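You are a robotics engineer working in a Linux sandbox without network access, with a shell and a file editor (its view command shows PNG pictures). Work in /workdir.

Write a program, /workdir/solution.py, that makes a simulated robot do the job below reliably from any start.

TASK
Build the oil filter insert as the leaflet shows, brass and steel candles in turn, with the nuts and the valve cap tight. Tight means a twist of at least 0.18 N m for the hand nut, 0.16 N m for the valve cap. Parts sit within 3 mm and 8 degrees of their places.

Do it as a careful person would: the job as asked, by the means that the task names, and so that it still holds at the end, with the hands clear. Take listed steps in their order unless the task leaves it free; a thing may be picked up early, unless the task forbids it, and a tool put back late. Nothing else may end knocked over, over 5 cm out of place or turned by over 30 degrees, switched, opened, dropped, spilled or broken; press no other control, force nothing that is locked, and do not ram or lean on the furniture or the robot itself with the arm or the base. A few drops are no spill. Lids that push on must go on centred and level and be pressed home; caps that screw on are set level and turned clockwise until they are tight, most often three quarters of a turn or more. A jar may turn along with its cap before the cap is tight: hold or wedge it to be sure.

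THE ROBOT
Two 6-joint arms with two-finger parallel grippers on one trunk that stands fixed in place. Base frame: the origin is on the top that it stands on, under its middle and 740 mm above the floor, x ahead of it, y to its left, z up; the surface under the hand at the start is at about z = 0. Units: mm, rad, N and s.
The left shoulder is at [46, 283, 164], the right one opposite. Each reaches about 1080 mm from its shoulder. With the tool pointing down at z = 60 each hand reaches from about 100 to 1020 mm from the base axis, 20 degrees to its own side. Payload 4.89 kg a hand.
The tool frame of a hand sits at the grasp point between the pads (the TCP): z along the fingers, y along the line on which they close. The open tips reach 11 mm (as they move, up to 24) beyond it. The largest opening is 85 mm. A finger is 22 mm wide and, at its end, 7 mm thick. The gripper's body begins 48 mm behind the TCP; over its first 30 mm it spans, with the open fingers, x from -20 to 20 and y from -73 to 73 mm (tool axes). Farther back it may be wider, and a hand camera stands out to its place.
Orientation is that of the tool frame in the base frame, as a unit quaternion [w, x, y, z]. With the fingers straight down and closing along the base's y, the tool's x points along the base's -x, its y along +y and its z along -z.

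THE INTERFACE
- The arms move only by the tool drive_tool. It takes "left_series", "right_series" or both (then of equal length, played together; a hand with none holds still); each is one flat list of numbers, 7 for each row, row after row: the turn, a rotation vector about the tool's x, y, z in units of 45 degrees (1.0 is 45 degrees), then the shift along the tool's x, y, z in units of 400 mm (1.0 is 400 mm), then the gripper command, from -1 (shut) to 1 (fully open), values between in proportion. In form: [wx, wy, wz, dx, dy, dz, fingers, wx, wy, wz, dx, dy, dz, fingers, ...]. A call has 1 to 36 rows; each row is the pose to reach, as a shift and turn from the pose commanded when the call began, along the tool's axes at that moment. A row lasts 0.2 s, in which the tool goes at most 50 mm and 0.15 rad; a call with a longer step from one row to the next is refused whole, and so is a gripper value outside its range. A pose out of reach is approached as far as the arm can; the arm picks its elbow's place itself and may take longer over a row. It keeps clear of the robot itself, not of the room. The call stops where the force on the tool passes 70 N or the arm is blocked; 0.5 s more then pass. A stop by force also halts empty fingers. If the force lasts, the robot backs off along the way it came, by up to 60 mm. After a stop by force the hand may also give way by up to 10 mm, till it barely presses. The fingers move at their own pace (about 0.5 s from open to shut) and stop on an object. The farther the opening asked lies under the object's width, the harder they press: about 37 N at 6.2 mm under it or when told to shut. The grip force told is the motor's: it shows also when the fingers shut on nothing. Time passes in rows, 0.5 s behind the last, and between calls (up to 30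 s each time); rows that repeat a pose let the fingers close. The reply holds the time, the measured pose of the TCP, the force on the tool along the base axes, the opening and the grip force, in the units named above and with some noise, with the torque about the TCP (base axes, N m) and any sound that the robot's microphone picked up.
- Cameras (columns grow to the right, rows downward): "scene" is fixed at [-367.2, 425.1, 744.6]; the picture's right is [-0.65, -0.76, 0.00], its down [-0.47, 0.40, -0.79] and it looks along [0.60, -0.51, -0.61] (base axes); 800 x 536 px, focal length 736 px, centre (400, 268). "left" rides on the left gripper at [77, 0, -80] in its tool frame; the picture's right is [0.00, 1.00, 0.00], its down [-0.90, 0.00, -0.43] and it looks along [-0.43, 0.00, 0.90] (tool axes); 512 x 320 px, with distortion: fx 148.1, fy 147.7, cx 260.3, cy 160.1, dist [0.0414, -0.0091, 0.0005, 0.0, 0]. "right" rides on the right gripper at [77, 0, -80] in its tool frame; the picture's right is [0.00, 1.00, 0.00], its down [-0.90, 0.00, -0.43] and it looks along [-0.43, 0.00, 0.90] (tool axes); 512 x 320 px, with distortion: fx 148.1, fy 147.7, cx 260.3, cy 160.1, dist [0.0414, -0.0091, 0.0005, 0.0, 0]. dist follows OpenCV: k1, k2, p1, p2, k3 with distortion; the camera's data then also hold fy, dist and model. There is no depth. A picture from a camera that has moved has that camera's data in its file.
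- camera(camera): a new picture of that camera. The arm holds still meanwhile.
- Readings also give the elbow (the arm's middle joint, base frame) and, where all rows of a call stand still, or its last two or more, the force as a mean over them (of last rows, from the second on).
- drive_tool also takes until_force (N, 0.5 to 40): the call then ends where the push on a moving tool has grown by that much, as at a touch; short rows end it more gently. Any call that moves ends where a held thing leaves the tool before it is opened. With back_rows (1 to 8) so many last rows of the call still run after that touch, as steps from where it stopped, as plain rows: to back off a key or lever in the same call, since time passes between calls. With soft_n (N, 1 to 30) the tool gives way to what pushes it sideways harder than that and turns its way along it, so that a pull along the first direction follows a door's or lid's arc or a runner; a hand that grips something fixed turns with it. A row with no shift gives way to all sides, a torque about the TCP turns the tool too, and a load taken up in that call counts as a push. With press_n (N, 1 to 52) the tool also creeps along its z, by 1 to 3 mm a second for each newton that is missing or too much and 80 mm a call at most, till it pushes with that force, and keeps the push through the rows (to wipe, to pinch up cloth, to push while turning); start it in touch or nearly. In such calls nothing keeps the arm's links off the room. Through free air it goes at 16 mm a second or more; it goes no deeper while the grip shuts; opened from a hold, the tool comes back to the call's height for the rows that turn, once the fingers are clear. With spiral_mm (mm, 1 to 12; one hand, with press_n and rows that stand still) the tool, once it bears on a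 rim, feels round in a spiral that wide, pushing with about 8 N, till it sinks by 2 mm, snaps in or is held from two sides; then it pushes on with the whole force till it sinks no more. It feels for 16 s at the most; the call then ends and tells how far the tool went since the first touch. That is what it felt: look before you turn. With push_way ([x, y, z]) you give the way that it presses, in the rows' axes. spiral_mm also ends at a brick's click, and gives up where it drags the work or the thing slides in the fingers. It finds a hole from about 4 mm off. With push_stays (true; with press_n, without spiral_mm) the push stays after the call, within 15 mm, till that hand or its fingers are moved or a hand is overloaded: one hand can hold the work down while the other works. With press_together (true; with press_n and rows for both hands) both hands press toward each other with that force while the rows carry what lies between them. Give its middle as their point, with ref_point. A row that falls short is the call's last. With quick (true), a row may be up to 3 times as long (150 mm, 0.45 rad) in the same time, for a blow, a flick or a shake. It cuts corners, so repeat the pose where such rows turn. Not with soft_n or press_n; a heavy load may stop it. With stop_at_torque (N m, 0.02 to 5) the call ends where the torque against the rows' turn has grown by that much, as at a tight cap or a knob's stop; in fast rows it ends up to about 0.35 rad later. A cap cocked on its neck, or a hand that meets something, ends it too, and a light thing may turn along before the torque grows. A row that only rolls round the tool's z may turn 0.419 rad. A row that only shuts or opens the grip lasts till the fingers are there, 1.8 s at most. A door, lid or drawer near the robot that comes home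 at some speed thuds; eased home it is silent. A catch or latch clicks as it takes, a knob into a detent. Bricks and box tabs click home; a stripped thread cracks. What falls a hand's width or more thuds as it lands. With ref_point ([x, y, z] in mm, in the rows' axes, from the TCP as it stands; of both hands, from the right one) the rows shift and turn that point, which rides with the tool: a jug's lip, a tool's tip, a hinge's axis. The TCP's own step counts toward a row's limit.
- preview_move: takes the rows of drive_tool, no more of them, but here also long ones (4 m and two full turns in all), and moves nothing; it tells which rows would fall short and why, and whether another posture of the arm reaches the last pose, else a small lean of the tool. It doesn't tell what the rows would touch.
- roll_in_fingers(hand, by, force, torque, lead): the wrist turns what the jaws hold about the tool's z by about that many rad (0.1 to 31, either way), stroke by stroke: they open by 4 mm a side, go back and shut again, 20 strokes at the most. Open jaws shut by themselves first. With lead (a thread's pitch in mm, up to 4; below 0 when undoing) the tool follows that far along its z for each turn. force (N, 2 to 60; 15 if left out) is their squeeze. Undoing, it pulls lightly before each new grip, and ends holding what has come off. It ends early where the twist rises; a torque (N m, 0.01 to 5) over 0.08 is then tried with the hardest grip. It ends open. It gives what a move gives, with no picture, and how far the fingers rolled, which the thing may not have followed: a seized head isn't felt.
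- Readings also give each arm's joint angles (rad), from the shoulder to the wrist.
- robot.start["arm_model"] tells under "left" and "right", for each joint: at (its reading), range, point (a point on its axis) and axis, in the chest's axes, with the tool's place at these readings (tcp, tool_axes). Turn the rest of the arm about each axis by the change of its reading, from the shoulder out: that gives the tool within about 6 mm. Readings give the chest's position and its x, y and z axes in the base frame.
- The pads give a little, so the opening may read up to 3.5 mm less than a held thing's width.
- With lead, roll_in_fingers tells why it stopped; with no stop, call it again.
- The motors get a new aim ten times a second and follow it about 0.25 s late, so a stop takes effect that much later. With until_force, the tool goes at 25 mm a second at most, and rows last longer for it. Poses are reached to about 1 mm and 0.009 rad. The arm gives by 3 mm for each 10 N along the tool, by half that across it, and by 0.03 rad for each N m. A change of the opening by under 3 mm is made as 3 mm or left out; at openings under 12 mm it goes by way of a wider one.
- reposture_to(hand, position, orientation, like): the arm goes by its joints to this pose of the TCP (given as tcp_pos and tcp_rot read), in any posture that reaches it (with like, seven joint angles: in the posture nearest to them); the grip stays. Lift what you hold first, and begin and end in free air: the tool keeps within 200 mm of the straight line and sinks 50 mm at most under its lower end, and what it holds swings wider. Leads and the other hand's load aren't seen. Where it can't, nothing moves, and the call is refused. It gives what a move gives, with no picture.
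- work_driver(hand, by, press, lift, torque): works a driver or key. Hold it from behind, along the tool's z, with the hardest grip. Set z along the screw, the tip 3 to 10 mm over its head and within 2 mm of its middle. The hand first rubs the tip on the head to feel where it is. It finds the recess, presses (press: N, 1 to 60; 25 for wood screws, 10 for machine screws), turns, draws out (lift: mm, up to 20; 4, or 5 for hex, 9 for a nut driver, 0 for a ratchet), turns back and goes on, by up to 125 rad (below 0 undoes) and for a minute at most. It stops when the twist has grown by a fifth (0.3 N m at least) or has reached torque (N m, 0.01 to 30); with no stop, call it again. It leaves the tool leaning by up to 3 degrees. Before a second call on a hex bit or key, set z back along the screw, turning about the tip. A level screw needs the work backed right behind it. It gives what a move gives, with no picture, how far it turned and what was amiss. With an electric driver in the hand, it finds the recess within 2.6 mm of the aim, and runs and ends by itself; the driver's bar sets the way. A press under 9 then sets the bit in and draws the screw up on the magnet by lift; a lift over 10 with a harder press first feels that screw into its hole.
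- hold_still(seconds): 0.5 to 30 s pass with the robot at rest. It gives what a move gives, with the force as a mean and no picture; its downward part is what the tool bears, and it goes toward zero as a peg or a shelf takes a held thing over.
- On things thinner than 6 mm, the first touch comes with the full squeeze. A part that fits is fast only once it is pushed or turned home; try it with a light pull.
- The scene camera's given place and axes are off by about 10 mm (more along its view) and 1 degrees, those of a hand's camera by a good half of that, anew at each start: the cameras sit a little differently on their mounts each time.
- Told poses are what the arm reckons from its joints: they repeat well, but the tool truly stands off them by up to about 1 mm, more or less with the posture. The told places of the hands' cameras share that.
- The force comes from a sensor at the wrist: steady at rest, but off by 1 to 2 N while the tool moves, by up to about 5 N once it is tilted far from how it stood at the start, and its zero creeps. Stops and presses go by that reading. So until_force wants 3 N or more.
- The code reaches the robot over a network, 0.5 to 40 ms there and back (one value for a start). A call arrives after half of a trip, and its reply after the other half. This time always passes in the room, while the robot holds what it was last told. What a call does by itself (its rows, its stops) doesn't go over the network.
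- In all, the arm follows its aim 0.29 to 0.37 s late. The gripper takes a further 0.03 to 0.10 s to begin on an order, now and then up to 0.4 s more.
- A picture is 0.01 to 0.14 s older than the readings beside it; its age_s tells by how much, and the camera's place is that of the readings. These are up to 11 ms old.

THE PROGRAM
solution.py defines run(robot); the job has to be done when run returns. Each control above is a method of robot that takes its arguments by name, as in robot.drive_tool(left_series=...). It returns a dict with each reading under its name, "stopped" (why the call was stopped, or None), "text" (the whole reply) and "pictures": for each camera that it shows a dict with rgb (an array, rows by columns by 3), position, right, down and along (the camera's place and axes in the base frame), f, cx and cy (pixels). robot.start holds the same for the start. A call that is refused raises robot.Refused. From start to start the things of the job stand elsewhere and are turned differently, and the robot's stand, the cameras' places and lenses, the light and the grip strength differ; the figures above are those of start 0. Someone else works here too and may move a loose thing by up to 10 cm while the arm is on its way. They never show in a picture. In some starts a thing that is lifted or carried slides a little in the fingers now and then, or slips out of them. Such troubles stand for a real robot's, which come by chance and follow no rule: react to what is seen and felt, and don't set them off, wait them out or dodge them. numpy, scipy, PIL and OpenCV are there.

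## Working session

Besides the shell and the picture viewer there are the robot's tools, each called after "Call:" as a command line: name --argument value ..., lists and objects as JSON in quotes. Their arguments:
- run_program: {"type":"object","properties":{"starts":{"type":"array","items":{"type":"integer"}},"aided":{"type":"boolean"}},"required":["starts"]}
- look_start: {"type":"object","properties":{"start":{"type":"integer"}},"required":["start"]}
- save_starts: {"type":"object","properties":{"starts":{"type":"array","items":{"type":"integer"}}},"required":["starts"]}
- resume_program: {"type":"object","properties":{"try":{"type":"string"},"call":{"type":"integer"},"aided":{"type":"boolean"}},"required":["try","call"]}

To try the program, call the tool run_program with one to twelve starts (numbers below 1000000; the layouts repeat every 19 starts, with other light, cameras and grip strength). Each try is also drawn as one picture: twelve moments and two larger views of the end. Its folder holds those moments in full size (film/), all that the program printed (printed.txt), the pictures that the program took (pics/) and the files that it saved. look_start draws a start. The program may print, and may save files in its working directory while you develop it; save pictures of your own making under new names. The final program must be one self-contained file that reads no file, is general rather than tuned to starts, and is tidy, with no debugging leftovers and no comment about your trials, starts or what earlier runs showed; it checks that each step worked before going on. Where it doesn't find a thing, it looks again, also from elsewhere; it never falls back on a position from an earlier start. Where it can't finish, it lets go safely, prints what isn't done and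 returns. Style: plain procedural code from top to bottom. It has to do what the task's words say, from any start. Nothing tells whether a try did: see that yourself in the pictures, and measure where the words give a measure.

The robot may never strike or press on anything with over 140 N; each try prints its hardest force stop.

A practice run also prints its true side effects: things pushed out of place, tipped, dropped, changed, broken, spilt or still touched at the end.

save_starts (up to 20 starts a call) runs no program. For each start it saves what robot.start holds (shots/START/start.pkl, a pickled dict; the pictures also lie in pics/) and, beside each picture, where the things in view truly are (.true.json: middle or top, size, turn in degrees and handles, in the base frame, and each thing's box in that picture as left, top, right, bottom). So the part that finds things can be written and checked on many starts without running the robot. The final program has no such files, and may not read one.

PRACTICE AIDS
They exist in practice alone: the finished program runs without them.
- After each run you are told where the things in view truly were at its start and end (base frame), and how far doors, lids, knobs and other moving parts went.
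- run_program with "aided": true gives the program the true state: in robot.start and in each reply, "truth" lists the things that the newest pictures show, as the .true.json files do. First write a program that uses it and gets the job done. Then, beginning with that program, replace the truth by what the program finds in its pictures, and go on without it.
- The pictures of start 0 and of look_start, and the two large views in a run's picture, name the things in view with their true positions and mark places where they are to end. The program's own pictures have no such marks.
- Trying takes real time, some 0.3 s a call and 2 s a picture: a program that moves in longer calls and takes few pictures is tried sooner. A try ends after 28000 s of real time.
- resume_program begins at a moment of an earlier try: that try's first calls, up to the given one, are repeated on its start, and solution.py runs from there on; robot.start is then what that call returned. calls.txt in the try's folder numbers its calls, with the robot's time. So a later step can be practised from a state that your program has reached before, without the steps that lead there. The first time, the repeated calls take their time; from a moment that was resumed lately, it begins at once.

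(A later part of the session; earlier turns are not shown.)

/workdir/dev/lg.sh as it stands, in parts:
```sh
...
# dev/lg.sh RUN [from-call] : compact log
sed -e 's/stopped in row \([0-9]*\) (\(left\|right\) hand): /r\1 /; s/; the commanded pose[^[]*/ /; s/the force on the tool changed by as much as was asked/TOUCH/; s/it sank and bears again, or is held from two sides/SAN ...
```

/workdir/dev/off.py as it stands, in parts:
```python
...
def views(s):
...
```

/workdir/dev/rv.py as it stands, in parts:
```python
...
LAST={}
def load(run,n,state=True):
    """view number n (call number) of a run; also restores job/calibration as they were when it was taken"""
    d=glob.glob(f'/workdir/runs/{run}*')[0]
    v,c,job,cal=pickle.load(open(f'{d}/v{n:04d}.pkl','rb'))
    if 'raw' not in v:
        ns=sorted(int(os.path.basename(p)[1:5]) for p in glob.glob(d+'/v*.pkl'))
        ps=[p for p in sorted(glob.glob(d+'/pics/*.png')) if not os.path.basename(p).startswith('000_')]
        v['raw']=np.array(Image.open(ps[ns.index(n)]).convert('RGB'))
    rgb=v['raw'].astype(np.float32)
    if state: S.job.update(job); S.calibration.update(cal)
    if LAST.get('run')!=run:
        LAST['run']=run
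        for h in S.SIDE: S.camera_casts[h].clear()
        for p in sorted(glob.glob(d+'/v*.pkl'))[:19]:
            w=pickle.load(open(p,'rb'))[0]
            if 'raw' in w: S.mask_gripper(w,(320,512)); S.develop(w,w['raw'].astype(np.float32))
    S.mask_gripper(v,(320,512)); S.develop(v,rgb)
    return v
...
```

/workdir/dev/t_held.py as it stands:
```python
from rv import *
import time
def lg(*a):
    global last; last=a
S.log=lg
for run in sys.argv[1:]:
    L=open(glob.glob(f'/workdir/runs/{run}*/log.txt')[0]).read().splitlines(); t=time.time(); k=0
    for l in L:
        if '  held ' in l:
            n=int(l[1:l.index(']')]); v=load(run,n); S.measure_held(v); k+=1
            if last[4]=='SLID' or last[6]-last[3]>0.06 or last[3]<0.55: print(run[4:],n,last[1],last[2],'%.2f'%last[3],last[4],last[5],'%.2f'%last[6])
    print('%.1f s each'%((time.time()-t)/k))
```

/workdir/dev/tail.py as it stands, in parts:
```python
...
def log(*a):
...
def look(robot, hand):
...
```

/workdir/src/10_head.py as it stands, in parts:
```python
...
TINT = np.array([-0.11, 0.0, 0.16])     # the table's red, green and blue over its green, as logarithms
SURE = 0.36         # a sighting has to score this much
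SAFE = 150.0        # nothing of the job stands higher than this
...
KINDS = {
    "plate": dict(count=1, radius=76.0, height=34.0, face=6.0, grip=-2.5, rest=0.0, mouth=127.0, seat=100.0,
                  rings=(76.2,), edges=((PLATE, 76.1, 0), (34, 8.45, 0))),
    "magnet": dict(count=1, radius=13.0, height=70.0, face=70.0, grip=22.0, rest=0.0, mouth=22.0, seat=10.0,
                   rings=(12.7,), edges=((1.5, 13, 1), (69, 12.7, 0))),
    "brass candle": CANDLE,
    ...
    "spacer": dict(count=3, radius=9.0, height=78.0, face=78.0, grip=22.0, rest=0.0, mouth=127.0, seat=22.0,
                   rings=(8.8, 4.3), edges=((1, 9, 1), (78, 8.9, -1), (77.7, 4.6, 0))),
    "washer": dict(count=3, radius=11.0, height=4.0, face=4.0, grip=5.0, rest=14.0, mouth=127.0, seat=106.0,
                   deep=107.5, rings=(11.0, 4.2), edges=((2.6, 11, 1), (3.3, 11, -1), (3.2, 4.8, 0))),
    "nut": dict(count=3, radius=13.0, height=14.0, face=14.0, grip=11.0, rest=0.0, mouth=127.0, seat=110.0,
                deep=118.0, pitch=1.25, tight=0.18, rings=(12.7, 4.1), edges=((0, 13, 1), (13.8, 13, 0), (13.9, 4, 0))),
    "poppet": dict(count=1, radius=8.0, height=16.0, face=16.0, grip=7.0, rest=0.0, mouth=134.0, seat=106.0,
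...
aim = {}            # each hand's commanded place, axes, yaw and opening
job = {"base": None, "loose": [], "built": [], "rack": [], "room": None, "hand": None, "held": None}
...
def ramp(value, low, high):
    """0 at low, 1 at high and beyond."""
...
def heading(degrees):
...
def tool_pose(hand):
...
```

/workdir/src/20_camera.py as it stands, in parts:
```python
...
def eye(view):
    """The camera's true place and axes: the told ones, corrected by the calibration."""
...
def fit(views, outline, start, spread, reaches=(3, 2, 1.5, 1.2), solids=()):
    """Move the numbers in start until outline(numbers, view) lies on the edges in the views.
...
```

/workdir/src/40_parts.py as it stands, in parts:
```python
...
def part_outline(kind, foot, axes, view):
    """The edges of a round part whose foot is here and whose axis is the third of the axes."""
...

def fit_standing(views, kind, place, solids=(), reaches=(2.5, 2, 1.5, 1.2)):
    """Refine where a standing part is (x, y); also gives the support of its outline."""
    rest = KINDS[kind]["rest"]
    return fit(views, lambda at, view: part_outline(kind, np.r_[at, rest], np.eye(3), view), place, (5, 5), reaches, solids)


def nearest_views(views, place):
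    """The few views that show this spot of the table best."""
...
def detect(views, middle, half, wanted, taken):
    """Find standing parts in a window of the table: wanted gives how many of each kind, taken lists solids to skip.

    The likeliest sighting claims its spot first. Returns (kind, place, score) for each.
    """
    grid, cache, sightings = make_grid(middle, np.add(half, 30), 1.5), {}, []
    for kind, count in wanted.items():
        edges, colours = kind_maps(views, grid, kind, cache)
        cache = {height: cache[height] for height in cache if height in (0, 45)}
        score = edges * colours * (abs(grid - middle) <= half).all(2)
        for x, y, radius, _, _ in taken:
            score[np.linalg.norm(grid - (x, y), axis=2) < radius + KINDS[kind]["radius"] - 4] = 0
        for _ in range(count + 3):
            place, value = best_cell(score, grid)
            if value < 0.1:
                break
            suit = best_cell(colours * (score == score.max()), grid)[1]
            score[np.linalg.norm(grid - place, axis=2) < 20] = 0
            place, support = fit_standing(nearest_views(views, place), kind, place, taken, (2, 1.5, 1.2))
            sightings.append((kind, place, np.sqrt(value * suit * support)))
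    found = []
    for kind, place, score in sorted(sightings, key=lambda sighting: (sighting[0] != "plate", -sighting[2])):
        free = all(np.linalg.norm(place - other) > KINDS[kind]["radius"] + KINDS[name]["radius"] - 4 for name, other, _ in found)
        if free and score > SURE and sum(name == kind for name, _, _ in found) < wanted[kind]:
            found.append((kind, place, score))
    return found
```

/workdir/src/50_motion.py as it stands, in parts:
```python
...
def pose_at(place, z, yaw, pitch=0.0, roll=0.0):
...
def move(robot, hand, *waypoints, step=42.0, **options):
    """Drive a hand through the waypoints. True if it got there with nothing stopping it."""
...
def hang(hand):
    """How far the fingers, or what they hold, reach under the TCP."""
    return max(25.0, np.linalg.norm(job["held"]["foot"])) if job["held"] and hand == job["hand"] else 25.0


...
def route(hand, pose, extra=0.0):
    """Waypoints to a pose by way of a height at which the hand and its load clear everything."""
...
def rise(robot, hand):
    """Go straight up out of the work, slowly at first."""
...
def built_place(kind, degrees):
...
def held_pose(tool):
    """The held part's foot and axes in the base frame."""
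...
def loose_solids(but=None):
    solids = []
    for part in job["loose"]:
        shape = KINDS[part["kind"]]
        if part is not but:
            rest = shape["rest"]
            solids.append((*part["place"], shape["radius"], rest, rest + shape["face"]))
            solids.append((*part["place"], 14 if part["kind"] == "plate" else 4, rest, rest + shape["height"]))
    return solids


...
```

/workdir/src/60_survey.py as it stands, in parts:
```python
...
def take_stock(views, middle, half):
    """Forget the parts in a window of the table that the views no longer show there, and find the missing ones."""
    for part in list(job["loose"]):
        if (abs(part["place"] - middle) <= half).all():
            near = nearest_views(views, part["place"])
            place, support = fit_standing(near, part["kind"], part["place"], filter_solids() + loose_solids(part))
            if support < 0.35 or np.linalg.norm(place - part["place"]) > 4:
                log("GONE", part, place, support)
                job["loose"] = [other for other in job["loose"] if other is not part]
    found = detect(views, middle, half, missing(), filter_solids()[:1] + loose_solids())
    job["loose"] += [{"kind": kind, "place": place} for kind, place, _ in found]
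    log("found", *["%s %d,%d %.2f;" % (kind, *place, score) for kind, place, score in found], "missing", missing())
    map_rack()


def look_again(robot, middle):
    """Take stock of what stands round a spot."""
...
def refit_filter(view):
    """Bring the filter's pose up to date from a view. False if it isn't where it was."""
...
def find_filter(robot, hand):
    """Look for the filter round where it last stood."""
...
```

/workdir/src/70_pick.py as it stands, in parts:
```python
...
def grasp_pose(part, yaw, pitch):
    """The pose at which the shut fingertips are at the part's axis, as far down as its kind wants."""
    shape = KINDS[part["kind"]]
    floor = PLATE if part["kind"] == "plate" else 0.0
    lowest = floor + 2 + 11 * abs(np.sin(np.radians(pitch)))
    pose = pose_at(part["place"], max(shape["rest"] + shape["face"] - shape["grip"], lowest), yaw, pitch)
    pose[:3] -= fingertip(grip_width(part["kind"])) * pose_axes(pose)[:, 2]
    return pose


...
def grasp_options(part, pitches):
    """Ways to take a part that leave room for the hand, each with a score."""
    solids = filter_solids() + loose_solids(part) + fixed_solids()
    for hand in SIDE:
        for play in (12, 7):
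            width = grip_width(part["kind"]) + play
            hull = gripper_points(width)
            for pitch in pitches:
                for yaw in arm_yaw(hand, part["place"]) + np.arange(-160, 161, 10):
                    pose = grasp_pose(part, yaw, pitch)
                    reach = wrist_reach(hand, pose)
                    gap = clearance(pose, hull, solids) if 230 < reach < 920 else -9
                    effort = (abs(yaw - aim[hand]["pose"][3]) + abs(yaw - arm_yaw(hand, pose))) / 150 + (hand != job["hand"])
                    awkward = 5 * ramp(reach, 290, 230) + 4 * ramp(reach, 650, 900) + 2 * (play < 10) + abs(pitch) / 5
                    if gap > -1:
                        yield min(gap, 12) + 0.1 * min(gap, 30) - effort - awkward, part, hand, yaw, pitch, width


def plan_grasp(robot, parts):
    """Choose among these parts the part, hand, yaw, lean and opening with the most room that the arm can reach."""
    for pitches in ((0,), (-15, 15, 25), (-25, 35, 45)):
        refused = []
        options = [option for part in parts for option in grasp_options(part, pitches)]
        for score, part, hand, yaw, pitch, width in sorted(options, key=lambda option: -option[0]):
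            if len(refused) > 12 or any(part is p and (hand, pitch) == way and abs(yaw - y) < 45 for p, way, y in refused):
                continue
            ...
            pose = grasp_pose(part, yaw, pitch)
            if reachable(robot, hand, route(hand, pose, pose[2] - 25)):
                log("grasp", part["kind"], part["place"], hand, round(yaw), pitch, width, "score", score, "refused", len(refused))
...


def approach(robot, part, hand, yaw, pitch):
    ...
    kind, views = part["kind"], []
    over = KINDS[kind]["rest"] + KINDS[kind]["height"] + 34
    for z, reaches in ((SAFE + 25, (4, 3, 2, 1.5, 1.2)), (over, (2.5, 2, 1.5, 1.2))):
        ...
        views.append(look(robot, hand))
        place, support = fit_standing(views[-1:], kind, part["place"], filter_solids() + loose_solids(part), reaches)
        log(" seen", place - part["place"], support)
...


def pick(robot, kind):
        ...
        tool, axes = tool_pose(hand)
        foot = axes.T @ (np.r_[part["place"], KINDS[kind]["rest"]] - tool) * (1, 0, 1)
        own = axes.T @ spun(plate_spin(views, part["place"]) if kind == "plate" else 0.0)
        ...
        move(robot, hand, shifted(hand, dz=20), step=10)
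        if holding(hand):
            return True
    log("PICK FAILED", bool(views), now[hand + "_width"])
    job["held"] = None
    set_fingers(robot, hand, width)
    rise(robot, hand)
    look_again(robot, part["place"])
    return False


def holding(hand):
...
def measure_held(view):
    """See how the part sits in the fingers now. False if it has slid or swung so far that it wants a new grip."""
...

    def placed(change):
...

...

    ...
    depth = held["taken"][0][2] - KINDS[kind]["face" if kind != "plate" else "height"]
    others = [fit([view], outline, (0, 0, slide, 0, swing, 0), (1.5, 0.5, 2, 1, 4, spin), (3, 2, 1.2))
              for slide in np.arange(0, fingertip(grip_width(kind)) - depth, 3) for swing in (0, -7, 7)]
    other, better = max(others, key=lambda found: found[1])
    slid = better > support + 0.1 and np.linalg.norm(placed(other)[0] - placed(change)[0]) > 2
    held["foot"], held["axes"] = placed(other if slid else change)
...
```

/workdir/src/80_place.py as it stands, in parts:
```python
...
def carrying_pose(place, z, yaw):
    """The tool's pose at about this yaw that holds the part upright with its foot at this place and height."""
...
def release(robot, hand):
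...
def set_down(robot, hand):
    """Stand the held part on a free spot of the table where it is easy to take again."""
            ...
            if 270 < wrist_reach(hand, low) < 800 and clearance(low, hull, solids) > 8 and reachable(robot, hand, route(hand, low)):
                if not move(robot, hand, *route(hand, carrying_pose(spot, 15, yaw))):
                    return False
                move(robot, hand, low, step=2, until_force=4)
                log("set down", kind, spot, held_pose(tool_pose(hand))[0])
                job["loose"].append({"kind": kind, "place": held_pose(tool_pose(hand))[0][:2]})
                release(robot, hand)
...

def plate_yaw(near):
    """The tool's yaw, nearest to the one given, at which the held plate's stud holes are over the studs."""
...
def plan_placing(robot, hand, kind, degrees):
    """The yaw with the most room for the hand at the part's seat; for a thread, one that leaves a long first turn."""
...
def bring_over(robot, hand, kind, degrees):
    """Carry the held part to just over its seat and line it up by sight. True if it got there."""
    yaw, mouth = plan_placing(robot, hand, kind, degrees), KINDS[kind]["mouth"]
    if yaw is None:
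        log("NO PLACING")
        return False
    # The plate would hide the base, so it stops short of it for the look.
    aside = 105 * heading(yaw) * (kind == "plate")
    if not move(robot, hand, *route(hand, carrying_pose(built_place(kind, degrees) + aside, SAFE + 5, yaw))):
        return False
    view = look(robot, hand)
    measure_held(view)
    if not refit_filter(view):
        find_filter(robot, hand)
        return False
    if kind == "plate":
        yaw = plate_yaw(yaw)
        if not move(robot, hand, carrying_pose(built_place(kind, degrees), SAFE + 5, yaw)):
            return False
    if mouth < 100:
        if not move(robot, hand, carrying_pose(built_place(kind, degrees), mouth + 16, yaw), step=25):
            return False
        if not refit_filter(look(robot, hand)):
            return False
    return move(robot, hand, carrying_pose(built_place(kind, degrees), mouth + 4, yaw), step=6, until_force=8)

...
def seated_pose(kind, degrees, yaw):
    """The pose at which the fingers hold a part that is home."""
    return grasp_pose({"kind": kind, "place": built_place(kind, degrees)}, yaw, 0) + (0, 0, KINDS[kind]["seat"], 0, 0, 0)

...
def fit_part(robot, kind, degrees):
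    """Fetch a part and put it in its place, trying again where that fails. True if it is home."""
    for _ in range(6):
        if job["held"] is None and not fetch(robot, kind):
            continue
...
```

```bash
cd /workdir && python - <<'E'
def sub(f,a,b):
    s=open(f).read(); assert s.count(a)>=1,(f,a); open(f,'w').write(s.replace(a,b))
sub('src/10_head.py','edges=((2.6, 11, 1), (3.3, 11, -1), (3.2, 4.8, 0))','edges=((1.5, 11, 1), (3.3, 10.9, -1), (3.2, 4.8, 0))')
sub('src/10_head.py','edges=((1, 9, 1), (78, 8.9, -1), (77.7, 4.6, 0))','edges=((1, 8.9, 1), (78, 8.9, -1), (77.7, 4.5, 0))')
sub('src/10_head.py','edges=((0, 13, 1), (13.8, 13, 0), (13.9, 4, 0))','edges=((0, 13, 1), (14, 12.8, 0), (13.6, 4, 0))')
sub('src/10_head.py','SURE = 0.36 ','SURE = 0.40 ')
sub('src/70_pick.py','(1.5, 0.5, 2, 1, 4, spin), (3, 2, 1.2))','(0.4, 0.5, 2, 1, 4, spin), (3, 2, 1.2))')
sub('src/70_pick.py','better > support + 0.1 and np.linalg.norm(placed(other)[0] - placed(change)[0]) > 2','better > support + 0.15 and np.linalg.norm(placed(other)[0] - placed(change)[0]) > 2.5')
# per-part rest
sub('src/40_parts.py','''def fit_standing(views, kind, place, solids=(), reaches=(2.5, 2, 1.5, 1.2)):
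    """Refine where a standing part is (x, y); also gives the support of its outline."""
    rest = KINDS[kind]["rest"]
    return fit(views, lambda at, view: part_outline(kind, np.r_[at, rest], np.eye(3), view), place, (5, 5), reaches, solids)
''','''def standing(kind, place, rest):
    return {"kind": kind, "place": place, "rest": rest}


def fit_standing(views, part, solids=(), reaches=(2.5, 2, 1.5, 1.2)):
    """Refine where a standing part is (x, y); also gives the support of its outline."""
    def outline(place, view):
        return part_outline(part["kind"], np.r_[place, part["rest"]], np.eye(3), view)

    return fit(views, outline, part["place"], (5, 5), reaches, solids)
''')
sub('src/40_parts.py','fit_standing(nearest_views(views, place), kind, place, taken,','fit_standing(nearest_views(views, place), standing(kind, place, KINDS[kind]["rest"]), taken,')
sub('src/50_motion.py','rest = shape["rest"]','rest = part["rest"]')
sub('src/60_survey.py','fit_standing(near, part["kind"], part["place"], filter','fit_standing(near, part, filter')
sub('src/60_survey.py','[{"kind": kind, "place": place} for kind, place, _ in found]','[standing(kind, place, KINDS[kind]["rest"]) for kind, place, _ in found]')
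sub('src/70_pick.py','''    lowest = floor + 2 + 11 * abs(np.sin(np.radians(pitch)))
    pose = pose_at(part["place"], max(shape["rest"] +''','''    lowest = floor + min(2, shape["height"] / 4) + 11 * abs(np.sin(np.radians(pitch)))
    pose = pose_at(part["place"], max(part["rest"] +''')
sub('src/70_pick.py','over = KINDS[kind]["rest"] +','over = part["rest"] +')
sub('src/70_pick.py','fit_standing(views[-1:], kind, part["place"], filter','fit_standing(views[-1:], part, filter')
sub('src/70_pick.py','np.r_[part["place"], KINDS[kind]["rest"]]','np.r_[part["place"], part["rest"]]')
sub('src/70_pick.py','230 < reach < 920','230 < reach < 860')
sub('src/70_pick.py','ramp(reach, 650, 900)','ramp(reach, 650, 860)')
sub('src/70_pick.py','route(hand, pose, pose[2] - 25)','route(hand, pose, max(pose[2], 60))')
sub('src/50_motion.py','return max(25.0, np.linalg.norm(job["held"]["foot"])) if','return max(25.0, np.linalg.norm(job["held"]["foot"])) + 8 if')
sub('src/50_motion.py','"""How far the fingers, or what they hold, reach under the TCP."""','"""How far the fingers, or what they hold, may reach under the TCP."""')
sub('src/80_place.py','''                if not move(robot, hand, *route(hand, carrying_pose(spot, 15, yaw))):
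                    return False
                move(robot, hand, low, step=2, until_force=4)
''','''                if not move(robot, hand, *route(hand, carrying_pose(spot, 30, yaw))):
                    return False
                move(robot, hand, low, step=2, until_force=4)
''')
sub('src/80_place.py','job["loose"].append({"kind": kind, "place": held_pose(tool_pose(hand))[0][:2]})','job["loose"].append(standing(kind, held_pose(tool_pose(hand))[0][:2], 0.0))')
sub('src/80_place.py','''grasp_pose({"kind": kind, "place": built_place(kind, degrees)}, yaw, 0) + (0, 0, KINDS[kind]["seat"], 0, 0, 0)''','''grasp_pose(standing(kind, built_place(kind, degrees), KINDS[kind]["seat"]), yaw, 0)''')
sub('src/80_place.py','''    yaw, mouth = plan_placing(robot, hand, kind, degrees), KINDS[kind]["mouth"]
    if yaw is None:
        log("NO PLACING")
        return False
    # The plate would hide the base, so it stops short of it for the look.
    aside = 105 * heading(yaw) * (kind == "plate")
    if not move(robot, hand, *route(hand, carrying_pose(built_place(kind, degrees) + aside, SAFE + 5, yaw))):
        return False
    view = look(robot, hand)
    measure_held(view)
    if not refit_filter(view):
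        find_filter(robot, hand)
        return False
    if kind == "plate":
        yaw = plate_yaw(yaw)
        if not move(robot, hand, carrying_pose(built_place(kind, degrees), SAFE + 5, yaw)):
            return False
    if mouth < 100:
        if not move(robot, hand, carrying_pose(built_place(kind, degrees), mouth + 16, yaw), step=25):
            return False
        if not refit_filter(look(robot, hand)):
            return False
''','''    mouth = KINDS[kind]["mouth"]
    for _ in range(2):
        yaw = plan_placing(robot, hand, kind, degrees)
        if yaw is None:
            log("NO PLACING")
            return False
        # The plate would hide the base, so it stops short of it for the look.
        aside = 105 * heading(yaw) * (kind == "plate")
        if not move(robot, hand, *route(hand, carrying_pose(built_place(kind, degrees) + aside, SAFE + 8, yaw))):
            return False
        view = look(robot, hand)
        if not measure_held(view):
            return False
        if refit_filter(view):
            break
        if not find_filter(robot, hand):
            return False
    if kind == "plate":
        yaw = plate_yaw(yaw)
        if not move(robot, hand, carrying_pose(built_place(kind, degrees), SAFE + 8, yaw)):
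            return False
    if mouth < 100:
        if not move(robot, hand, carrying_pose(built_place(kind, degrees), mouth + 24, yaw), step=25):
            return False
        view = look(robot, hand)
        if not (measure_held(view) and refit_filter(view)):
            return False
''')
sub('src/80_place.py','for _ in range(6):\n        if job["held"] is None','for _ in range(8):\n        if job["held"] is None')
sub('src/80_place.py','''        if holding(hand):
            rise(robot, hand)
        else:
            release(robot, hand)
            look_again(robot, aim[hand]["pose"][:2])
''','''        if holding(hand):
            rise(robot, hand)
            set_down(robot, hand)
        if job["held"] and not holding(hand):
            log("DROPPED")
            release(robot, hand)
            look_again(robot, aim[hand]["pose"][:2])
''')
E
./build.sh dev/tail.py; cd dev; sed -i 's/v=load(run,n); S.measure_held/v=load(run,n); S.measure_held/' t_held.py; python - <<'E'
s=open('rv.py').read()
s=s.replace("    if LAST.get","    for p in S.job['loose']: p.setdefault('rest',S.KINDS[p['kind']]['rest'])\n    if LAST.get")
open('rv.py','w').write(s)
E
python t_held.py 019_start{19,20,21,22,23,24} | grep SLID; cat > sum.sh <<'E'
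#!/bin/bash
# dev/sum.sh RUN : trouble lines of all starts of a run
for d in /workdir/runs/$1_start*; do b=$(basename $d); echo "--- $b: $(grep -c 'checkpoint cp[0-9]' $d/log.txt) steps, $(tail -2 $d/log.txt | head -1 | cut -c1-60)"; /workdir/dev/lg.sh $b | grep -E "FAILED|NO PLACING|GONE|FILTER|CRASH|DROPPED|SLID|FALLEN|UNSEATED|missing \{'|EXTRA \{'(s|h)" | sed -e 's/^\(\[[0-9]*\] found\).*missing/\1 ... missing/' | cut -c1-${W:-130} | head -${N:-8}; done
E
chmod +x sum.sh; sed -i 's#/workdir/runs/$1\*/log.txt#$(ls -d /workdir/runs/$1 /workdir/runs/$1_* 2>/dev/null | head -1)/log.txt#' lg.sh; ./sum.sh 019 | head -5; : > /tmp/mem.log
```

```text
start20 107 brass candle [ 0.01  0.99 -0.05 -0.2   0.31  0.  ] 0.37 SLID [ 0.48  0.82 15.84 -2.33 -0.3   0.  ] 0.85
start20 115 brass candle [ 0.31  1.18  0.76 -0.16  0.41  0.  ] 0.37 SLID [ 0.5   0.71 15.73 -1.82  0.27  0.  ] 0.93
start20 123 brass candle [ 0.27  1.04  0.74 -0.17  0.25  0.  ] 0.41 SLID [ 0.54  0.75 15.73 -1.81  0.72  0.  ] 0.94
start20 134 brass candle [ 0.18  0.43  0.1  -0.03  0.65  0.  ] 0.43 SLID [ 0.43  0.42 12.18 -0.19  0.56  0.  ] 0.94
start20 145 brass candle [ 0.18  0.17  0.23 -0.02  0.23  0.  ] 0.49 SLID [ 0.37  0.34  7.52 -0.24  1.81  0.  ] 0.92
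start20 156 brass candle [ 0.6   0.52  1.47 -0.07  0.33  0.  ] 0.61 SLID [0.33 0.27 3.45 0.42 4.57 0.  ] 0.93
start20 339 spacer [-0.14 -0.36 -0.28  0.04 -0.05  0.  ] 0.43 SLID [-0.28 -0.13 19.15  0.82 -0.34  0.  ] 0.91
start20 347 spacer [ 0.12 -0.25  0.68  0.07 -0.3   0.  ] 0.42 SLID [-0.08 -0.04 18.69  0.74 -0.15  0.  ] 0.94
start20 355 spacer [ 0.13 -0.54  0.4   0.1  -0.01  0.  ] 0.43 SLID [-0.1  -0.17 18.52  0.78 -0.45  0.  ] 0.90
start20 363 spacer [-0.12 -0.42 -0.54  0.11  0.06  0.  ] 0.39 SLID [-0.02 -0.22 17.89  0.8  -0.31  0.  ] 0.87
start20 371 spacer [-0.12 -0.21 -0.29  0.03  0.    0.  ] 0.38 SLID [ 0.02 -0.1  17.41  0.42 -0.73  0.  ] 0.85
start20 379 spacer [ 0.13 -0.13  0.63  0.04 -0.25  0.  ] 0.40 SLID [-0.07 -0.   16.74  0.52  0.7   0.  ] 0.93
--- 019_start19: 20 steps, [604] end clock 880.00 real 1594
--- 019_start20: 10 steps, [391] end clock 553.90 real 546
[110] PLACE FAILED 22.00 [ 264.3 -104.8 132. ]
[118] PLACE FAILED 22.00 [ 264.3 -104.7 131.9]
[129] PLACE FAILED 21.70 [ 264.7 -104.2 116.6]
```

Call:
run_program --starts '[20,25,26,27,28,29,30,31,32]'

```text
start 20: the program ran to its end; ended at 1096 s after 781 calls; force stops 4, the hardest at 70 N; side effects: none; picture: runs/021_start20/film.png
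truly, at the start (base frame, mm): filter base middle [315.0, -125.0, 63.0], turned -92.0 degrees; magnet core middle [442.0, -328.0, 35.0], turned -25.0 degrees; brass filter candle middle [321.0, 41.0, 50.0], turned -96.0 degrees; steel filter candle middle [168.0, -228.0, 50.0], turned -120.0 degrees; brass filter candle middle [347.0, -14.0, 50.0], turned -89.0 degrees; steel filter candle middle [311.0, -252.0, 50.0], turned -102.0 degrees; brass filter candle middle [371.0, 43.0, 50.0], turned -103.0 degrees; steel filter candle middle [378.0, -261.0, 50.0], turned -96.0 degrees; spacer tube middle [480.0, 71.0, 39.0], turned -98.0 degrees; thick washer middle [460.0, -9.0, 16.0], turned -87.0 degrees; spacer tube middle [499.0, 133.0, 39.0], turned -104.0 degrees; thick washer middle [462.0, -64.0, 16.0], turned -87.0 degrees; spacer tube middle [358.0, 106.0, 39.0], turned -84.0 degrees; thick washer middle [465.0, -119.0, 16.0], turned -87.0 degrees; filter top plate middle [287.0, -375.0, 17.0], turned -91.0 degrees; valve poppet middle [614.0, 79.0, 8.0], turned 114.0 degrees
truly, at the end (base frame, mm): filter base middle [315.0, -125.0, 63.0], turned -92.0 degrees; magnet core middle [314.0, -125.0, 45.0], turned 1.0 degrees; brass filter candle middle [323.0, -181.0, 59.0], turned 28.0 degrees; steel filter candle middle [327.0, -70.0, 59.0], turned 152.0 degrees; brass filter candle middle [263.0, -103.0, 59.0], turned 176.0 degrees; steel filter candle middle [356.0, -163.0, 59.0], turned 22.0 degrees; brass filter candle middle [360.0, -91.0, 59.0], turned 85.0 degrees; steel filter candle middle [261.0, -142.0, 59.0], turned -109.0 degrees; spacer tube middle [289.0, -75.0, 61.0], turned -128.0 degrees; spacer tube middle [371.0, -127.0, 61.0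], turned 167.0 degrees; thick washer middle [288.0, -76.0, 108.0], turned -70.0 degrees; spacer tube middle [285.0, -172.0, 61.0], turned -108.0 degrees; thick washer middle [371.0, -128.0, 108.0], turned -13.0 degrees; filter top plate middle [314.0, -126.0, 117.0], turned -92.0 degrees; valve poppet middle [614.0, 79.0, 8.0], turned 114.0 degrees; valve spring middle [150.0, -127.0, 10.0], turned -77.0 degrees
Not done: a poppet could not be fitted. Not in place: poppet, spring, cap.

start 25: the program ran to its end; ended at 948 s after 676 calls; force stops 0; side effects: none; picture: runs/021_start25/film.png
truly, at the start (base frame, mm): filter base middle [281.0, -145.0, 63.0], turned 93.0 degrees; magnet core middle [401.0, -330.0, 35.0], turned -30.0 degrees; brass filter candle middle [139.0, -122.0, 50.0], turned -70.0 degrees; steel filter candle middle [144.0, -198.0, 50.0], turned -88.0 degrees; brass filter candle middle [341.0, 30.0, 50.0], turned -107.0 degrees; steel filter candle middle [397.0, -193.0, 50.0], turned -108.0 degrees; brass filter candle middle [275.0, 70.0, 50.0], turned -84.0 degrees; steel filter candle middle [343.0, -280.0, 50.0], turned -74.0 degrees; spacer tube middle [528.0, 20.0, 39.0], turned -67.0 degrees; thick washer middle [464.0, -55.0, 16.0], turned -93.0 degrees; spacer tube middle [326.0, 148.0, 39.0], turned -123.0 degrees; thick washer middle [462.0, -110.0, 16.0], turned -93.0 degrees; spacer tube middle [350.0, 81.0, 39.0], turned -92.0 degrees; thick washer middle [459.0, -165.0, 16.0], turned -93.0 degrees; filter top plate middle [256.0, -399.0, 17.0], turned 13.0 degrees; valve poppet middle [477.0, 237.0, 8.0], turned 19.0 degrees
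truly, at the end (base frame, mm): filter base middle [281.0, -145.0, 63.0], turned 92.0 degrees; brass filter candle middle [269.0, -90.0, 59.0], turned -62.0 degrees; steel filter candle middle [333.0, -124.0, 59.0], turned 165.0 degrees; brass filter candle middle [335.0, -162.0, 59.0], turned -88.0 degrees; steel filter candle middle [274.0, -200.0, 59.0], turned -103.0 degrees; brass filter candle middle [240.0, -182.0, 59.0], turned 40.0 degrees; steel filter candle middle [237.0, -111.0, 59.0], turned -108.0 degrees; spacer tube middle [312.0, -192.0, 61.0], turned -17.0 degrees; spacer tube middle [226.0, -147.0, 61.0], turned -115.0 degrees; filter top plate middle [281.0, -145.0, 117.0], turned -28.0 degrees; hand nut middle [225.0, -147.0, 117.0], turned 52.0 degrees; hand nut middle [311.0, -192.0, 117.0], turned 140.0 degrees; hand nut middle [307.0, -95.0, 117.0], turned 22.0 degrees; valve cap middle [281.0, -145.0, 135.0], turned 164.0 degrees
The filter insert is built; its nuts and cap are tight.

start 26: the program ran to its end; ended at 953 s after 640 calls; force stops 0; side effects: none; picture: runs/021_start26/film.png
truly, at the start (base frame, mm): filter base middle [333.0, -28.0, 63.0], turned -95.0 degrees; magnet core middle [210.0, -47.0, 35.0], turned 121.0 degrees; brass filter candle middle [200.0, 76.0, 50.0], turned -69.0 degrees; steel filter candle middle [190.0, -104.0, 50.0], turned -84.0 degrees; brass filter candle middle [272.0, 84.0, 50.0], turned -71.0 degrees; steel filter candle middle [271.0, -141.0, 50.0], turned -59.0 degrees; brass filter candle middle [354.0, 126.0, 50.0], turned -94.0 degrees; steel filter candle middle [432.0, -154.0, 50.0], turned -105.0 degrees; spacer tube middle [509.0, 167.0, 39.0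], turned -60.0 degrees; thick washer middle [478.0, 44.0, 16.0], turned -91.0 degrees; spacer tube middle [420.0, 164.0, 39.0], turned -75.0 degrees; thick washer middle [478.0, -10.0, 16.0], turned -91.0 degrees; spacer tube middle [344.0, 166.0, 39.0], turned -74.0 degrees; thick washer middle [477.0, -65.0, 16.0], turned -91.0 degrees; filter top plate middle [207.0, -296.0, 17.0], turned -75.0 degrees; valve poppet middle [326.0, 391.0, 8.0], turned -108.0 degrees
truly, at the end (base frame, mm): filter base middle [333.0, -27.0, 63.0], turned -95.0 degrees; brass filter candle middle [283.0, -3.0, 59.0], turned -63.0 degrees; steel filter candle middle [278.0, -41.0, 59.0], turned -46.0 degrees; brass filter candle middle [338.0, -82.0, 59.0], turned -31.0 degrees; steel filter candle middle [372.0, -67.0, 59.0], turned -27.0 degrees; brass filter candle middle [379.0, 5.0, 59.0], turned -44.0 degrees; steel filter candle middle [348.0, 27.0, 59.0], turned -160.0 degrees; spacer tube middle [388.0, -32.0, 61.0], turned -156.0 degrees; spacer tube middle [301.0, -72.0, 61.0], turned -94.0 degrees; spacer tube middle [309.0, 24.0, 61.0], turned -41.0 degrees; thick washer middle [301.0, -73.0, 108.0], turned 61.0 degrees; filter top plate middle [333.0, -26.0, 117.0], turned -95.0 degrees; hand nut middle [389.0, -32.0, 117.0], turned 78.0 degrees; hand nut middle [309.0, 24.0, 117.0], turned -121.0 degrees; hand nut middle [301.0, -73.0, 117.0], turned -92.0 degrees; valve cap middle [333.0, -26.0, 135.0], turned -13.0 degrees
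The filter insert is built; its nuts and cap are tight.

start 27: the program ran to its end; ended at 569 s after 523 calls; force stops 0; side effects: none; picture: runs/021_start27/film.png
truly, at the start (base frame, mm): filter base middle [283.0, -122.0, 63.0], turned -92.0 degrees; magnet core middle [447.0, -296.0, 35.0], turned 61.0 degrees; brass filter candle middle [237.0, -4.0, 50.0], turned -111.0 degrees; steel filter candle middle [240.0, -259.0, 50.0], turned -122.0 degrees; brass filter candle middle [301.0, 20.0, 50.0], turned -71.0 degrees; steel filter candle middle [304.0, -250.0, 50.0], turned -69.0 degrees; brass filter candle middle [300.0, 65.0, 50.0], turned -65.0 degrees; steel filter candle middle [317.0, -300.0, 50.0], turned -94.0 degrees; spacer tube middle [391.0, 96.0, 39.0], turned -97.0 degrees; thick washer middle [414.0, -106.0, 16.0], turned -83.0 degrees; spacer tube middle [453.0, 133.0, 39.0], turned -71.0 degrees; thick washer middle [420.0, -161.0, 16.0], turned -83.0 degrees; spacer tube middle [366.0, 220.0, 39.0], turned -80.0 degrees; thick washer middle [427.0, -215.0, 16.0], turned -83.0 degrees; filter top plate middle [261.0, -429.0, 17.0], turned 117.0 degrees; valve poppet middle [291.0, 135.0, 8.0], turned -2.0 degrees
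truly, at the end (base frame, mm): filter base middle [283.0, -122.0, 63.0], turned -92.0 degrees; magnet core middle [283.0, -122.0, 45.0], turned 84.0 degrees; brass filter candle middle [231.0, -101.0, 60.0], turned -160.0 degrees; steel filter candle middle [192.0, -289.0, 11.0], turned -59.0 degrees; brass filter candle middle [327.0, -88.0, 60.0], turned 126.0 degrees; steel filter candle middle [324.0, -159.0, 60.0], turned 27.0 degrees; brass filter candle middle [291.0, -178.0, 60.0], turned -32.0 degrees; steel filter candle middle [230.0, -140.0, 60.0], turned -76.0 degrees; spacer tube middle [391.0, 96.0, 39.0], turned -97.0 degrees; thick washer middle [414.0, -106.0, 16.0], turned -83.0 degrees; spacer tube middle [453.0, 133.0, 39.0], turned -71.0 degrees; thick washer middle [420.0, -161.0, 16.0], turned -83.0 degrees; spacer tube middle [366.0, 220.0, 39.0], turned -80.0 degrees; thick washer middle [427.0, -215.0, 16.0], turned -83.0 degrees; filter top plate middle [261.0, -429.0, 17.0], turned 117.0 degrees; valve poppet middle [291.0, 135.0, 8.0], turned -2.0 degrees
Not done: a steel candle could not be fitted. Not in place: steel candle, spacer, spacer, spacer, plate, washer, washer, washer, nut, nut, nut, poppet, spring, cap.

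start 28: the program ran to its end; ended at 953 s after 657 calls; force stops 0; side effects: none; picture: runs/021_start28/film.png
truly, at the start (base frame, mm): filter base middle [330.0, -14.0, 63.0], turned -97.0 degrees; magnet core middle [322.0, -291.0, 35.0], turned -40.0 degrees; brass filter candle middle [188.0, 108.0, 50.0], turned -73.0 degrees; steel filter candle middle [310.0, -203.0, 50.0], turned -77.0 degrees; brass filter candle middle [280.0, 117.0, 50.0], turned -92.0 degrees; steel filter candle middle [226.0, -152.0, 50.0], turned -60.0 degrees; brass filter candle middle [295.0, 165.0, 50.0], turned -68.0 degrees; steel filter candle middle [421.0, -184.0, 50.0], turned -81.0 degrees; spacer tube middle [393.0, 95.0, 39.0], turned -98.0 degrees; thick washer middle [465.0, 30.0, 16.0], turned -90.0 degrees; spacer tube middle [489.0, 131.0, 39.0], turned -77.0 degrees; thick washer middle [465.0, -25.0, 16.0], turned -90.0 degrees; spacer tube middle [449.0, 300.0, 39.0], turned -89.0 degrees; thick washer middle [465.0, -80.0, 16.0], turned -90.0 degrees; filter top plate middle [187.0, -273.0, 17.0], turned -86.0 degrees; valve poppet middle [238.0, 222.0, 8.0], turned 123.0 degrees
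truly, at the end (base frame, mm): filter base middle [330.0, -14.0, 63.0], turned -97.0 degrees; brass filter candle middle [280.0, 11.0, 59.0], turned -68.0 degrees; steel filter candle middle [368.0, -56.0, 59.0], turned 40.0 degrees; brass filter candle middle [377.0, 16.0, 59.0], turned 93.0 degrees; steel filter candle middle [347.0, 39.0, 59.0], turned -130.0 degrees; brass filter candle middle [333.0, -69.0, 59.0], turned -9.0 degrees; steel filter candle middle [276.0, -26.0, 59.0], turned -32.0 degrees; spacer tube middle [386.0, -22.0, 61.0], turned -119.0 degrees; thick washer middle [297.0, -59.0, 108.0], turned -96.0 degrees; spacer tube middle [296.0, -58.0, 61.0], turned -77.0 degrees; filter top plate middle [331.0, -14.0, 117.0], turned -97.0 degrees; hand nut middle [296.0, -59.0, 117.0], turned 57.0 degrees; hand nut middle [386.0, -21.0, 117.0], turned 139.0 degrees; hand nut middle [309.0, 38.0, 117.0], turned -155.0 degrees; valve cap middle [331.0, -14.0, 135.0], turned 115.0 degrees
The filter insert is built; its nuts and cap are tight.

start 29: the program crashed; ended at 718 s after 474 calls; force stops 0; side effects: none; picture: runs/021_start29/film.png
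truly, at the start (base frame, mm): filter base middle [180.0, -121.0, 63.0], turned 90.0 degrees; magnet core middle [323.0, -69.0, 35.0], turned -42.0 degrees; brass filter candle middle [271.0, 53.0, 50.0], turned -84.0 degrees; steel filter candle middle [236.0, -249.0, 50.0], turned -52.0 degrees; brass filter candle middle [404.0, -96.0, 50.0], turned -80.0 degrees; steel filter candle middle [309.0, -224.0, 50.0], turned -111.0 degrees; brass filter candle middle [313.0, 73.0, 50.0], turned -119.0 degrees; steel filter candle middle [356.0, -240.0, 50.0], turned -75.0 degrees; spacer tube middle [342.0, -3.0, 39.0], turned -110.0 degrees; thick washer middle [469.0, -68.0, 16.0], turned -90.0 degrees; spacer tube middle [437.0, 124.0, 39.0], turned -66.0 degrees; thick washer middle [469.0, -123.0, 16.0], turned -90.0 degrees; spacer tube middle [376.0, 244.0, 39.0], turned -118.0 degrees; thick washer middle [470.0, -178.0, 16.0], turned -90.0 degrees; valve poppet middle [241.0, 136.0, 8.0], turned 102.0 degrees; valve spring middle [202.0, 215.0, 10.0], turned -124.0 degrees
truly, at the end (base frame, mm): filter base middle [179.0, -121.0, 63.0], turned 90.0 degrees; brass filter candle middle [137.0, -157.0, 59.0], turned -31.0 degrees; steel filter candle middle [232.0, -101.0, 59.0], turned -113.0 degrees; brass filter candle middle [169.0, -65.0, 59.0], turned -155.0 degrees; steel filter candle middle [136.0, -84.0, 59.0], turned 120.0 degrees; brass filter candle middle [232.0, -139.0, 60.0], turned 18.0 degrees; steel filter candle middle [169.0, -176.0, 60.0], turned -77.0 degrees; thick washer middle [207.0, -168.0, 108.0], turned -63.0 degrees; spacer tube middle [123.0, -121.0, 61.0], turned -87.0 degrees; thick washer middle [207.0, -72.0, 108.0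], turned 15.0 degrees; spacer tube middle [208.0, -169.0, 61.0], turned 88.0 degrees; thick washer middle [122.0, -121.0, 108.0], turned -173.0 degrees; filter top plate middle [180.0, -120.0, 117.0], turned 90.0 degrees; valve poppet middle [241.0, 136.0, 8.0], turned 102.0 degrees; valve spring middle [202.0, 215.0, 10.0], turned -124.0 degrees; hand nut middle [207.0, -72.0, 117.0], turned -103.0 degrees
Traceback (most recent call last):
  File "solution.py", line 1338, in run
    try: _run(Counted(robot))
         ~~~~^^^^^^^^^^^^^^^^
  File "solution.py", line 1302, in run
    finish(robot, build(robot) if begin(robot) else "the filter base was not found")
                  ~~~~~^^^^^^^
  File "solution.py", line 1279, in build
    if not fit_part(robot, kind, degrees):
           ~~~~~~~~^^^^^^^^^^^^^^^^^^^^^^
  File "solution.py", line 1244, in fit_part
    tight = "pitch" not in KINDS[kind] or screw_on(robot, hand, kind, degrees)
                                          ~~~~~~~~^^^^^^^^^^^^^^^^^^^^^^^^^^^^
  File "solution.py", line 1198, in screw_on
    if not regrip(robot, hand, kind, degrees, -2.9):
           ~~~~~~^^^^^^^^^^^^^^^^^^^^^^^^^^^^^^^^^^
  File "solution.py", line 1183, in regrip
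    roll(robot, hand, start - twist(hand), 0.41, aim[hand]["pose"][2] - seated_pose(kind, degrees, 0)[2] - 1.5)
    ~~~~^^^^^^^^^^^^^^^^^^^^^^^^^^^^^^^^^^^^^^^^^^^^^^^^^^^^^^^^^^^^^^^^^^^^^^^^^^^^^^^^^^^^^^^^^^^^^^^^^^^^^^^
  File "solution.py", line 1169, in roll
    now.update(robot.drive_tool(**{hand + "_series": np.ravel(rows).tolist()}, **options))
               ~~~~~~~~~~~~~~~~^^^^^^^^^^^^^^^^^^^^^^^^^^^^^^^^^^^^^^^^^^^^^^^^^^^^^^^^^^
  File "solution.py", line 1321, in f
    r = getattr(s.r, n)(**k)
Refused: row 1 steps farther than a row can; nothing moved

start 30: the program ran to its end; ended at 940 s after 687 calls; force stops 0; side effects: none; picture: runs/021_start30/film.png
truly, at the start (base frame, mm): filter base middle [284.0, -74.0, 63.0], turned -96.0 degrees; magnet core middle [474.0, -228.0, 35.0], turned 81.0 degrees; brass filter candle middle [258.0, 48.0, 50.0], turned -102.0 degrees; steel filter candle middle [264.0, -213.0, 50.0], turned -55.0 degrees; brass filter candle middle [330.0, 40.0, 50.0], turned -93.0 degrees; steel filter candle middle [345.0, -209.0, 50.0], turned -67.0 degrees; brass filter candle middle [400.0, 67.0, 50.0], turned -79.0 degrees; steel filter candle middle [401.0, -140.0, 50.0], turned -107.0 degrees; spacer tube middle [358.0, 171.0, 39.0], turned -77.0 degrees; thick washer middle [461.0, 7.0, 16.0], turned -88.0 degrees; spacer tube middle [498.0, 180.0, 39.0], turned -106.0 degrees; thick washer middle [463.0, -48.0, 16.0], turned -88.0 degrees; spacer tube middle [424.0, 125.0, 39.0], turned -100.0 degrees; thick washer middle [466.0, -103.0, 16.0], turned -88.0 degrees; filter top plate middle [320.0, -353.0, 17.0], turned -161.0 degrees; valve poppet middle [511.0, 125.0, 8.0], turned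 115.0 degrees
truly, at the end (base frame, mm): filter base middle [284.0, -74.0, 63.0], turned -97.0 degrees; brass filter candle middle [331.0, -43.0, 59.0], turned 83.0 degrees; steel filter candle middle [300.0, -19.0, 59.0], turned -141.0 degrees; brass filter candle middle [287.0, -129.0, 59.0], turned 12.0 degrees; steel filter candle middle [229.0, -86.0, 59.0], turned -80.0 degrees; brass filter candle middle [234.0, -49.0, 59.0], turned -105.0 degrees; steel filter candle middle [322.0, -114.0, 59.0], turned 1.0 degrees; spacer tube middle [251.0, -118.0, 61.0], turned -104.0 degrees; thick washer middle [251.0, -119.0, 108.0], turned 44.0 degrees; spacer tube middle [339.0, -80.0, 61.0], turned 149.0 degrees; thick washer middle [340.0, -80.0, 108.0], turned -14.0 degrees; filter top plate middle [284.0, -74.0, 117.0], turned 143.0 degrees; hand nut middle [261.0, -22.0, 117.0], turned 27.0 degrees; hand nut middle [339.0, -80.0, 117.0], turned -98.0 degrees; hand nut middle [250.0, -119.0, 117.0], turned -41.0 degrees; valve cap middle [284.0, -74.0, 135.0], turned -42.0 degrees
The filter insert is built; its nuts and cap are tight.

start 31: the program ran to its end; ended at 968 s after 653 calls; force stops 0; side effects: none; picture: runs/021_start31/film.png
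truly, at the start (base frame, mm): filter base middle [326.0, -136.0, 63.0], turned -80.0 degrees; magnet core middle [434.0, -371.0, 35.0], turned -179.0 degrees; brass filter candle middle [144.0, -33.0, 50.0], turned -90.0 degrees; steel filter candle middle [240.0, -275.0, 50.0], turned -92.0 degrees; brass filter candle middle [310.0, 7.0, 50.0], turned -110.0 degrees; steel filter candle middle [344.0, -295.0, 50.0], turned -94.0 degrees; brass filter candle middle [396.0, -7.0, 50.0], turned -97.0 degrees; steel filter candle middle [305.0, -253.0, 50.0], turned -91.0 degrees; spacer tube middle [410.0, 66.0, 39.0], turned -88.0 degrees; thick washer middle [466.0, -104.0, 16.0], turned -87.0 degrees; spacer tube middle [341.0, 66.0, 39.0], turned -66.0 degrees; thick washer middle [469.0, -159.0, 16.0], turned -87.0 degrees; spacer tube middle [403.0, 198.0, 39.0], turned -70.0 degrees; thick washer middle [472.0, -214.0, 16.0], turned -87.0 degrees; filter top plate middle [242.0, -441.0, 17.0], turned 65.0 degrees; valve poppet middle [505.0, 15.0, 8.0], turned -140.0 degrees
truly, at the end (base frame, mm): filter base middle [326.0, -136.0, 63.0], turned -79.0 degrees; brass filter candle middle [345.0, -188.0, 59.0], turned 39.0 degrees; steel filter candle middle [375.0, -164.0, 59.0], turned -15.0 degrees; brass filter candle middle [271.0, -126.0, 59.0], turned 10.0 degrees; steel filter candle middle [326.0, -80.0, 59.0], turned 112.0 degrees; brass filter candle middle [362.0, -93.0, 59.0], turned 147.0 degrees; steel filter candle middle [278.0, -165.0, 59.0], turned -52.0 degrees; spacer tube middle [290.0, -93.0, 61.0], turned -104.0 degrees; thick washer middle [307.0, -188.0, 108.0], turned 49.0 degrees; spacer tube middle [308.0, -189.0, 61.0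], turned -52.0 degrees; thick washer middle [381.0, -125.0, 108.0], turned -121.0 degrees; filter top plate middle [326.0, -135.0, 117.0], turned 40.0 degrees; hand nut middle [290.0, -93.0, 117.0], turned -114.0 degrees; hand nut middle [307.0, -189.0, 117.0], turned 82.0 degrees; hand nut middle [381.0, -126.0, 117.0], turned 174.0 degrees; valve cap middle [326.0, -135.0, 135.0], turned 131.0 degrees
The filter insert is built; its nuts and cap are tight.

start 32: the program ran to its end; ended at 566 s after 514 calls; force stops 0; side effects: pressed on frames with the arm or base; picture: runs/021_start32/film.png
truly, at the start (base frame, mm): filter base middle [320.0, 73.0, 63.0], turned 94.0 degrees; magnet core middle [468.0, -126.0, 35.0], turned -119.0 degrees; brass filter candle middle [222.0, 227.0, 50.0], turned -67.0 degrees; steel filter candle middle [144.0, -5.0, 50.0], turned -109.0 degrees; brass filter candle middle [352.0, 246.0, 50.0], turned -100.0 degrees; steel filter candle middle [290.0, -63.0, 50.0], turned -106.0 degrees; brass filter candle middle [401.0, 215.0, 50.0], turned -72.0 degrees; steel filter candle middle [404.0, -86.0, 50.0], turned -85.0 degrees; spacer tube middle [340.0, 190.0, 39.0], turned -58.0 degrees; thick washer middle [465.0, 130.0, 16.0], turned -90.0 degrees; spacer tube middle [458.0, 362.0, 39.0], turned -79.0 degrees; thick washer middle [465.0, 75.0, 16.0], turned -90.0 degrees; spacer tube middle [557.0, 365.0, 39.0], turned -97.0 degrees; thick washer middle [465.0, 20.0, 16.0], turned -90.0 degrees; filter top plate middle [194.0, -217.0, 17.0], turned -47.0 degrees; valve poppet middle [162.0, 401.0, 8.0], turned 61.0 degrees
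truly, at the end (base frame, mm): filter base middle [320.0, 73.0, 63.0], turned 94.0 degrees; magnet core middle [319.0, 73.0, 45.0], turned -160.0 degrees; brass filter candle middle [374.0, 57.0, 60.0], turned 135.0 degrees; steel filter candle middle [274.0, 106.0, 60.0], turned -47.0 degrees; brass filter candle middle [280.0, 34.0, 60.0], turned 49.0 degrees; steel filter candle middle [314.0, 16.0, 60.0], turned 3.0 degrees; brass filter candle middle [306.0, 127.0, 60.0], turned -101.0 degrees; steel filter candle middle [371.0, 96.0, 60.0], turned -130.0 degrees; spacer tube middle [352.0, 26.0, 61.0], turned -151.0 degrees; thick washer middle [465.0, 130.0, 16.0], turned -90.0 degrees; spacer tube middle [264.0, 69.0, 61.0], turned -101.0 degrees; thick washer middle [465.0, 75.0, 16.0], turned -90.0 degrees; spacer tube middle [345.0, 123.0, 61.0], turned -63.0 degrees; thick washer middle [465.0, 20.0, 16.0], turned -90.0 degrees; filter top plate middle [194.0, -217.0, 17.0], turned -47.0 degrees; valve poppet middle [162.0, 401.0, 8.0], turned 61.0 degrees
Not done: a plate could not be fitted. Not in place: plate, washer, washer, washer, nut, nut, nut, poppet, spring, cap.
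```

```bash
cd /workdir; sort -k4 -n /tmp/mem.log | tail -1; N=9 dev/sum.sh 021
```

```text
18:31:18 Mem:            3984        2677         848          13         685        1306 11.20
--- 021_start20: 18 steps, [781] end clock 1096.30 real 1666
[107] held brass candle [ 0.26 0.83 0.37 -0.09 0.67 0. ] 0.44 SLID [ 0.08 0.64 16.04 -1.12 0.15 0. ] 0.97
[107] PLACE FAILED 22.00 [ 263.5 -104.4 251.7]
[128] held brass candle [ 0.25 -0.01 0.12 0.02 1.06 0. ] 0.65 SLID [ 0.49 -0.23 4.34 -0.11 -0.61 0. ] 0.95
[128] PLACE FAILED 21.70 [ 263.4 -103.4 141.4]
[350] PLACE FAILED 28.80 [ 311.8 -127.9 156.3]
[609] EXTRA {'stops so far': '1, the hardest at 70 N'}
[609] PICK FAILED False 40.00
[610] EXTRA {'stops so far': '1, the hardest at 70 N'}
[611] EXTRA {'stops so far': '1, the hardest at 70 N'}
--- 021_start25: 20 steps, [676] end clock 947.70 real 1573
[483] PICK FAILED False 38.40
[590] PICK FAILED False 28.40
[616] held spring [-0.25 0.14 -0.84 -0. -0.06 0. ] 0.36 SLID [ -0.01 0.29 1.8 -0.02 -10.4 0. ] 0.59
[616] PLACE FAILED 15.60 [ 280.5 -145.1 194.9]
--- 021_start26: 20 steps, [640] end clock 952.80 real 1702
--- 021_start27: 7 steps, [523] end clock 568.60 real 517
[206] PICK FAILED True 0.00
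[221] found ... missing {'steel candle': 1}
[264] found ... missing {'steel candle': 1}
[307] found ... missing {'steel candle': 1}
[350] found ... missing {'steel candle': 1}
[393] found ... missing {'steel candle': 1}
[436] found ... missing {'steel candle': 1}
[479] found ... missing {'steel candle': 1}
[522] found ... missing {'steel candle': 1}
--- 021_start28: 20 steps, [657] end clock 953.30 real 1629
[390] NO PLACING
[390] PLACE FAILED 25.20 [238.1 141.6 46.6]
--- 021_start29: 17 steps, Refused: row 1 steps farther than a row can; nothing moved
[474] CRASH Traceback (most recent call last):
--- 021_start30: 20 steps, [687] end clock 940.10 real 1711
[407] PICK FAILED False 38.40
--- 021_start31: 20 steps, [653] end clock 967.80 real 1684
--- 021_start32: 11 steps, [514] end clock 566.40 real 580
[293] PICK FAILED False 41.20
[294] EXTRA {'hardest press of base, trunk or arm so far': '97 N', 'stops so far': 1}
[301] EXTRA {'hardest press of base, trunk or arm so far': '97 N', 'stops so far': 2}
[314] EXTRA {'hardest press of base, trunk or arm so far': '97 N', 'stops so far': 3}
[322] PICK FAILED False 41.20
[328] EXTRA {'hardest press of base, trunk or arm so far': '97 N', 'stops so far': 4}
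[331] EXTRA {'hardest press of base, trunk or arm so far': '97 N', 'stops so far': 4}
[334] EXTRA {'hardest press of base, trunk or arm so far': '97 N', 'stops so far': 4}
[344] EXTRA {'hardest press of base, trunk or arm so far': '97 N', 'stops so far': 5}
```

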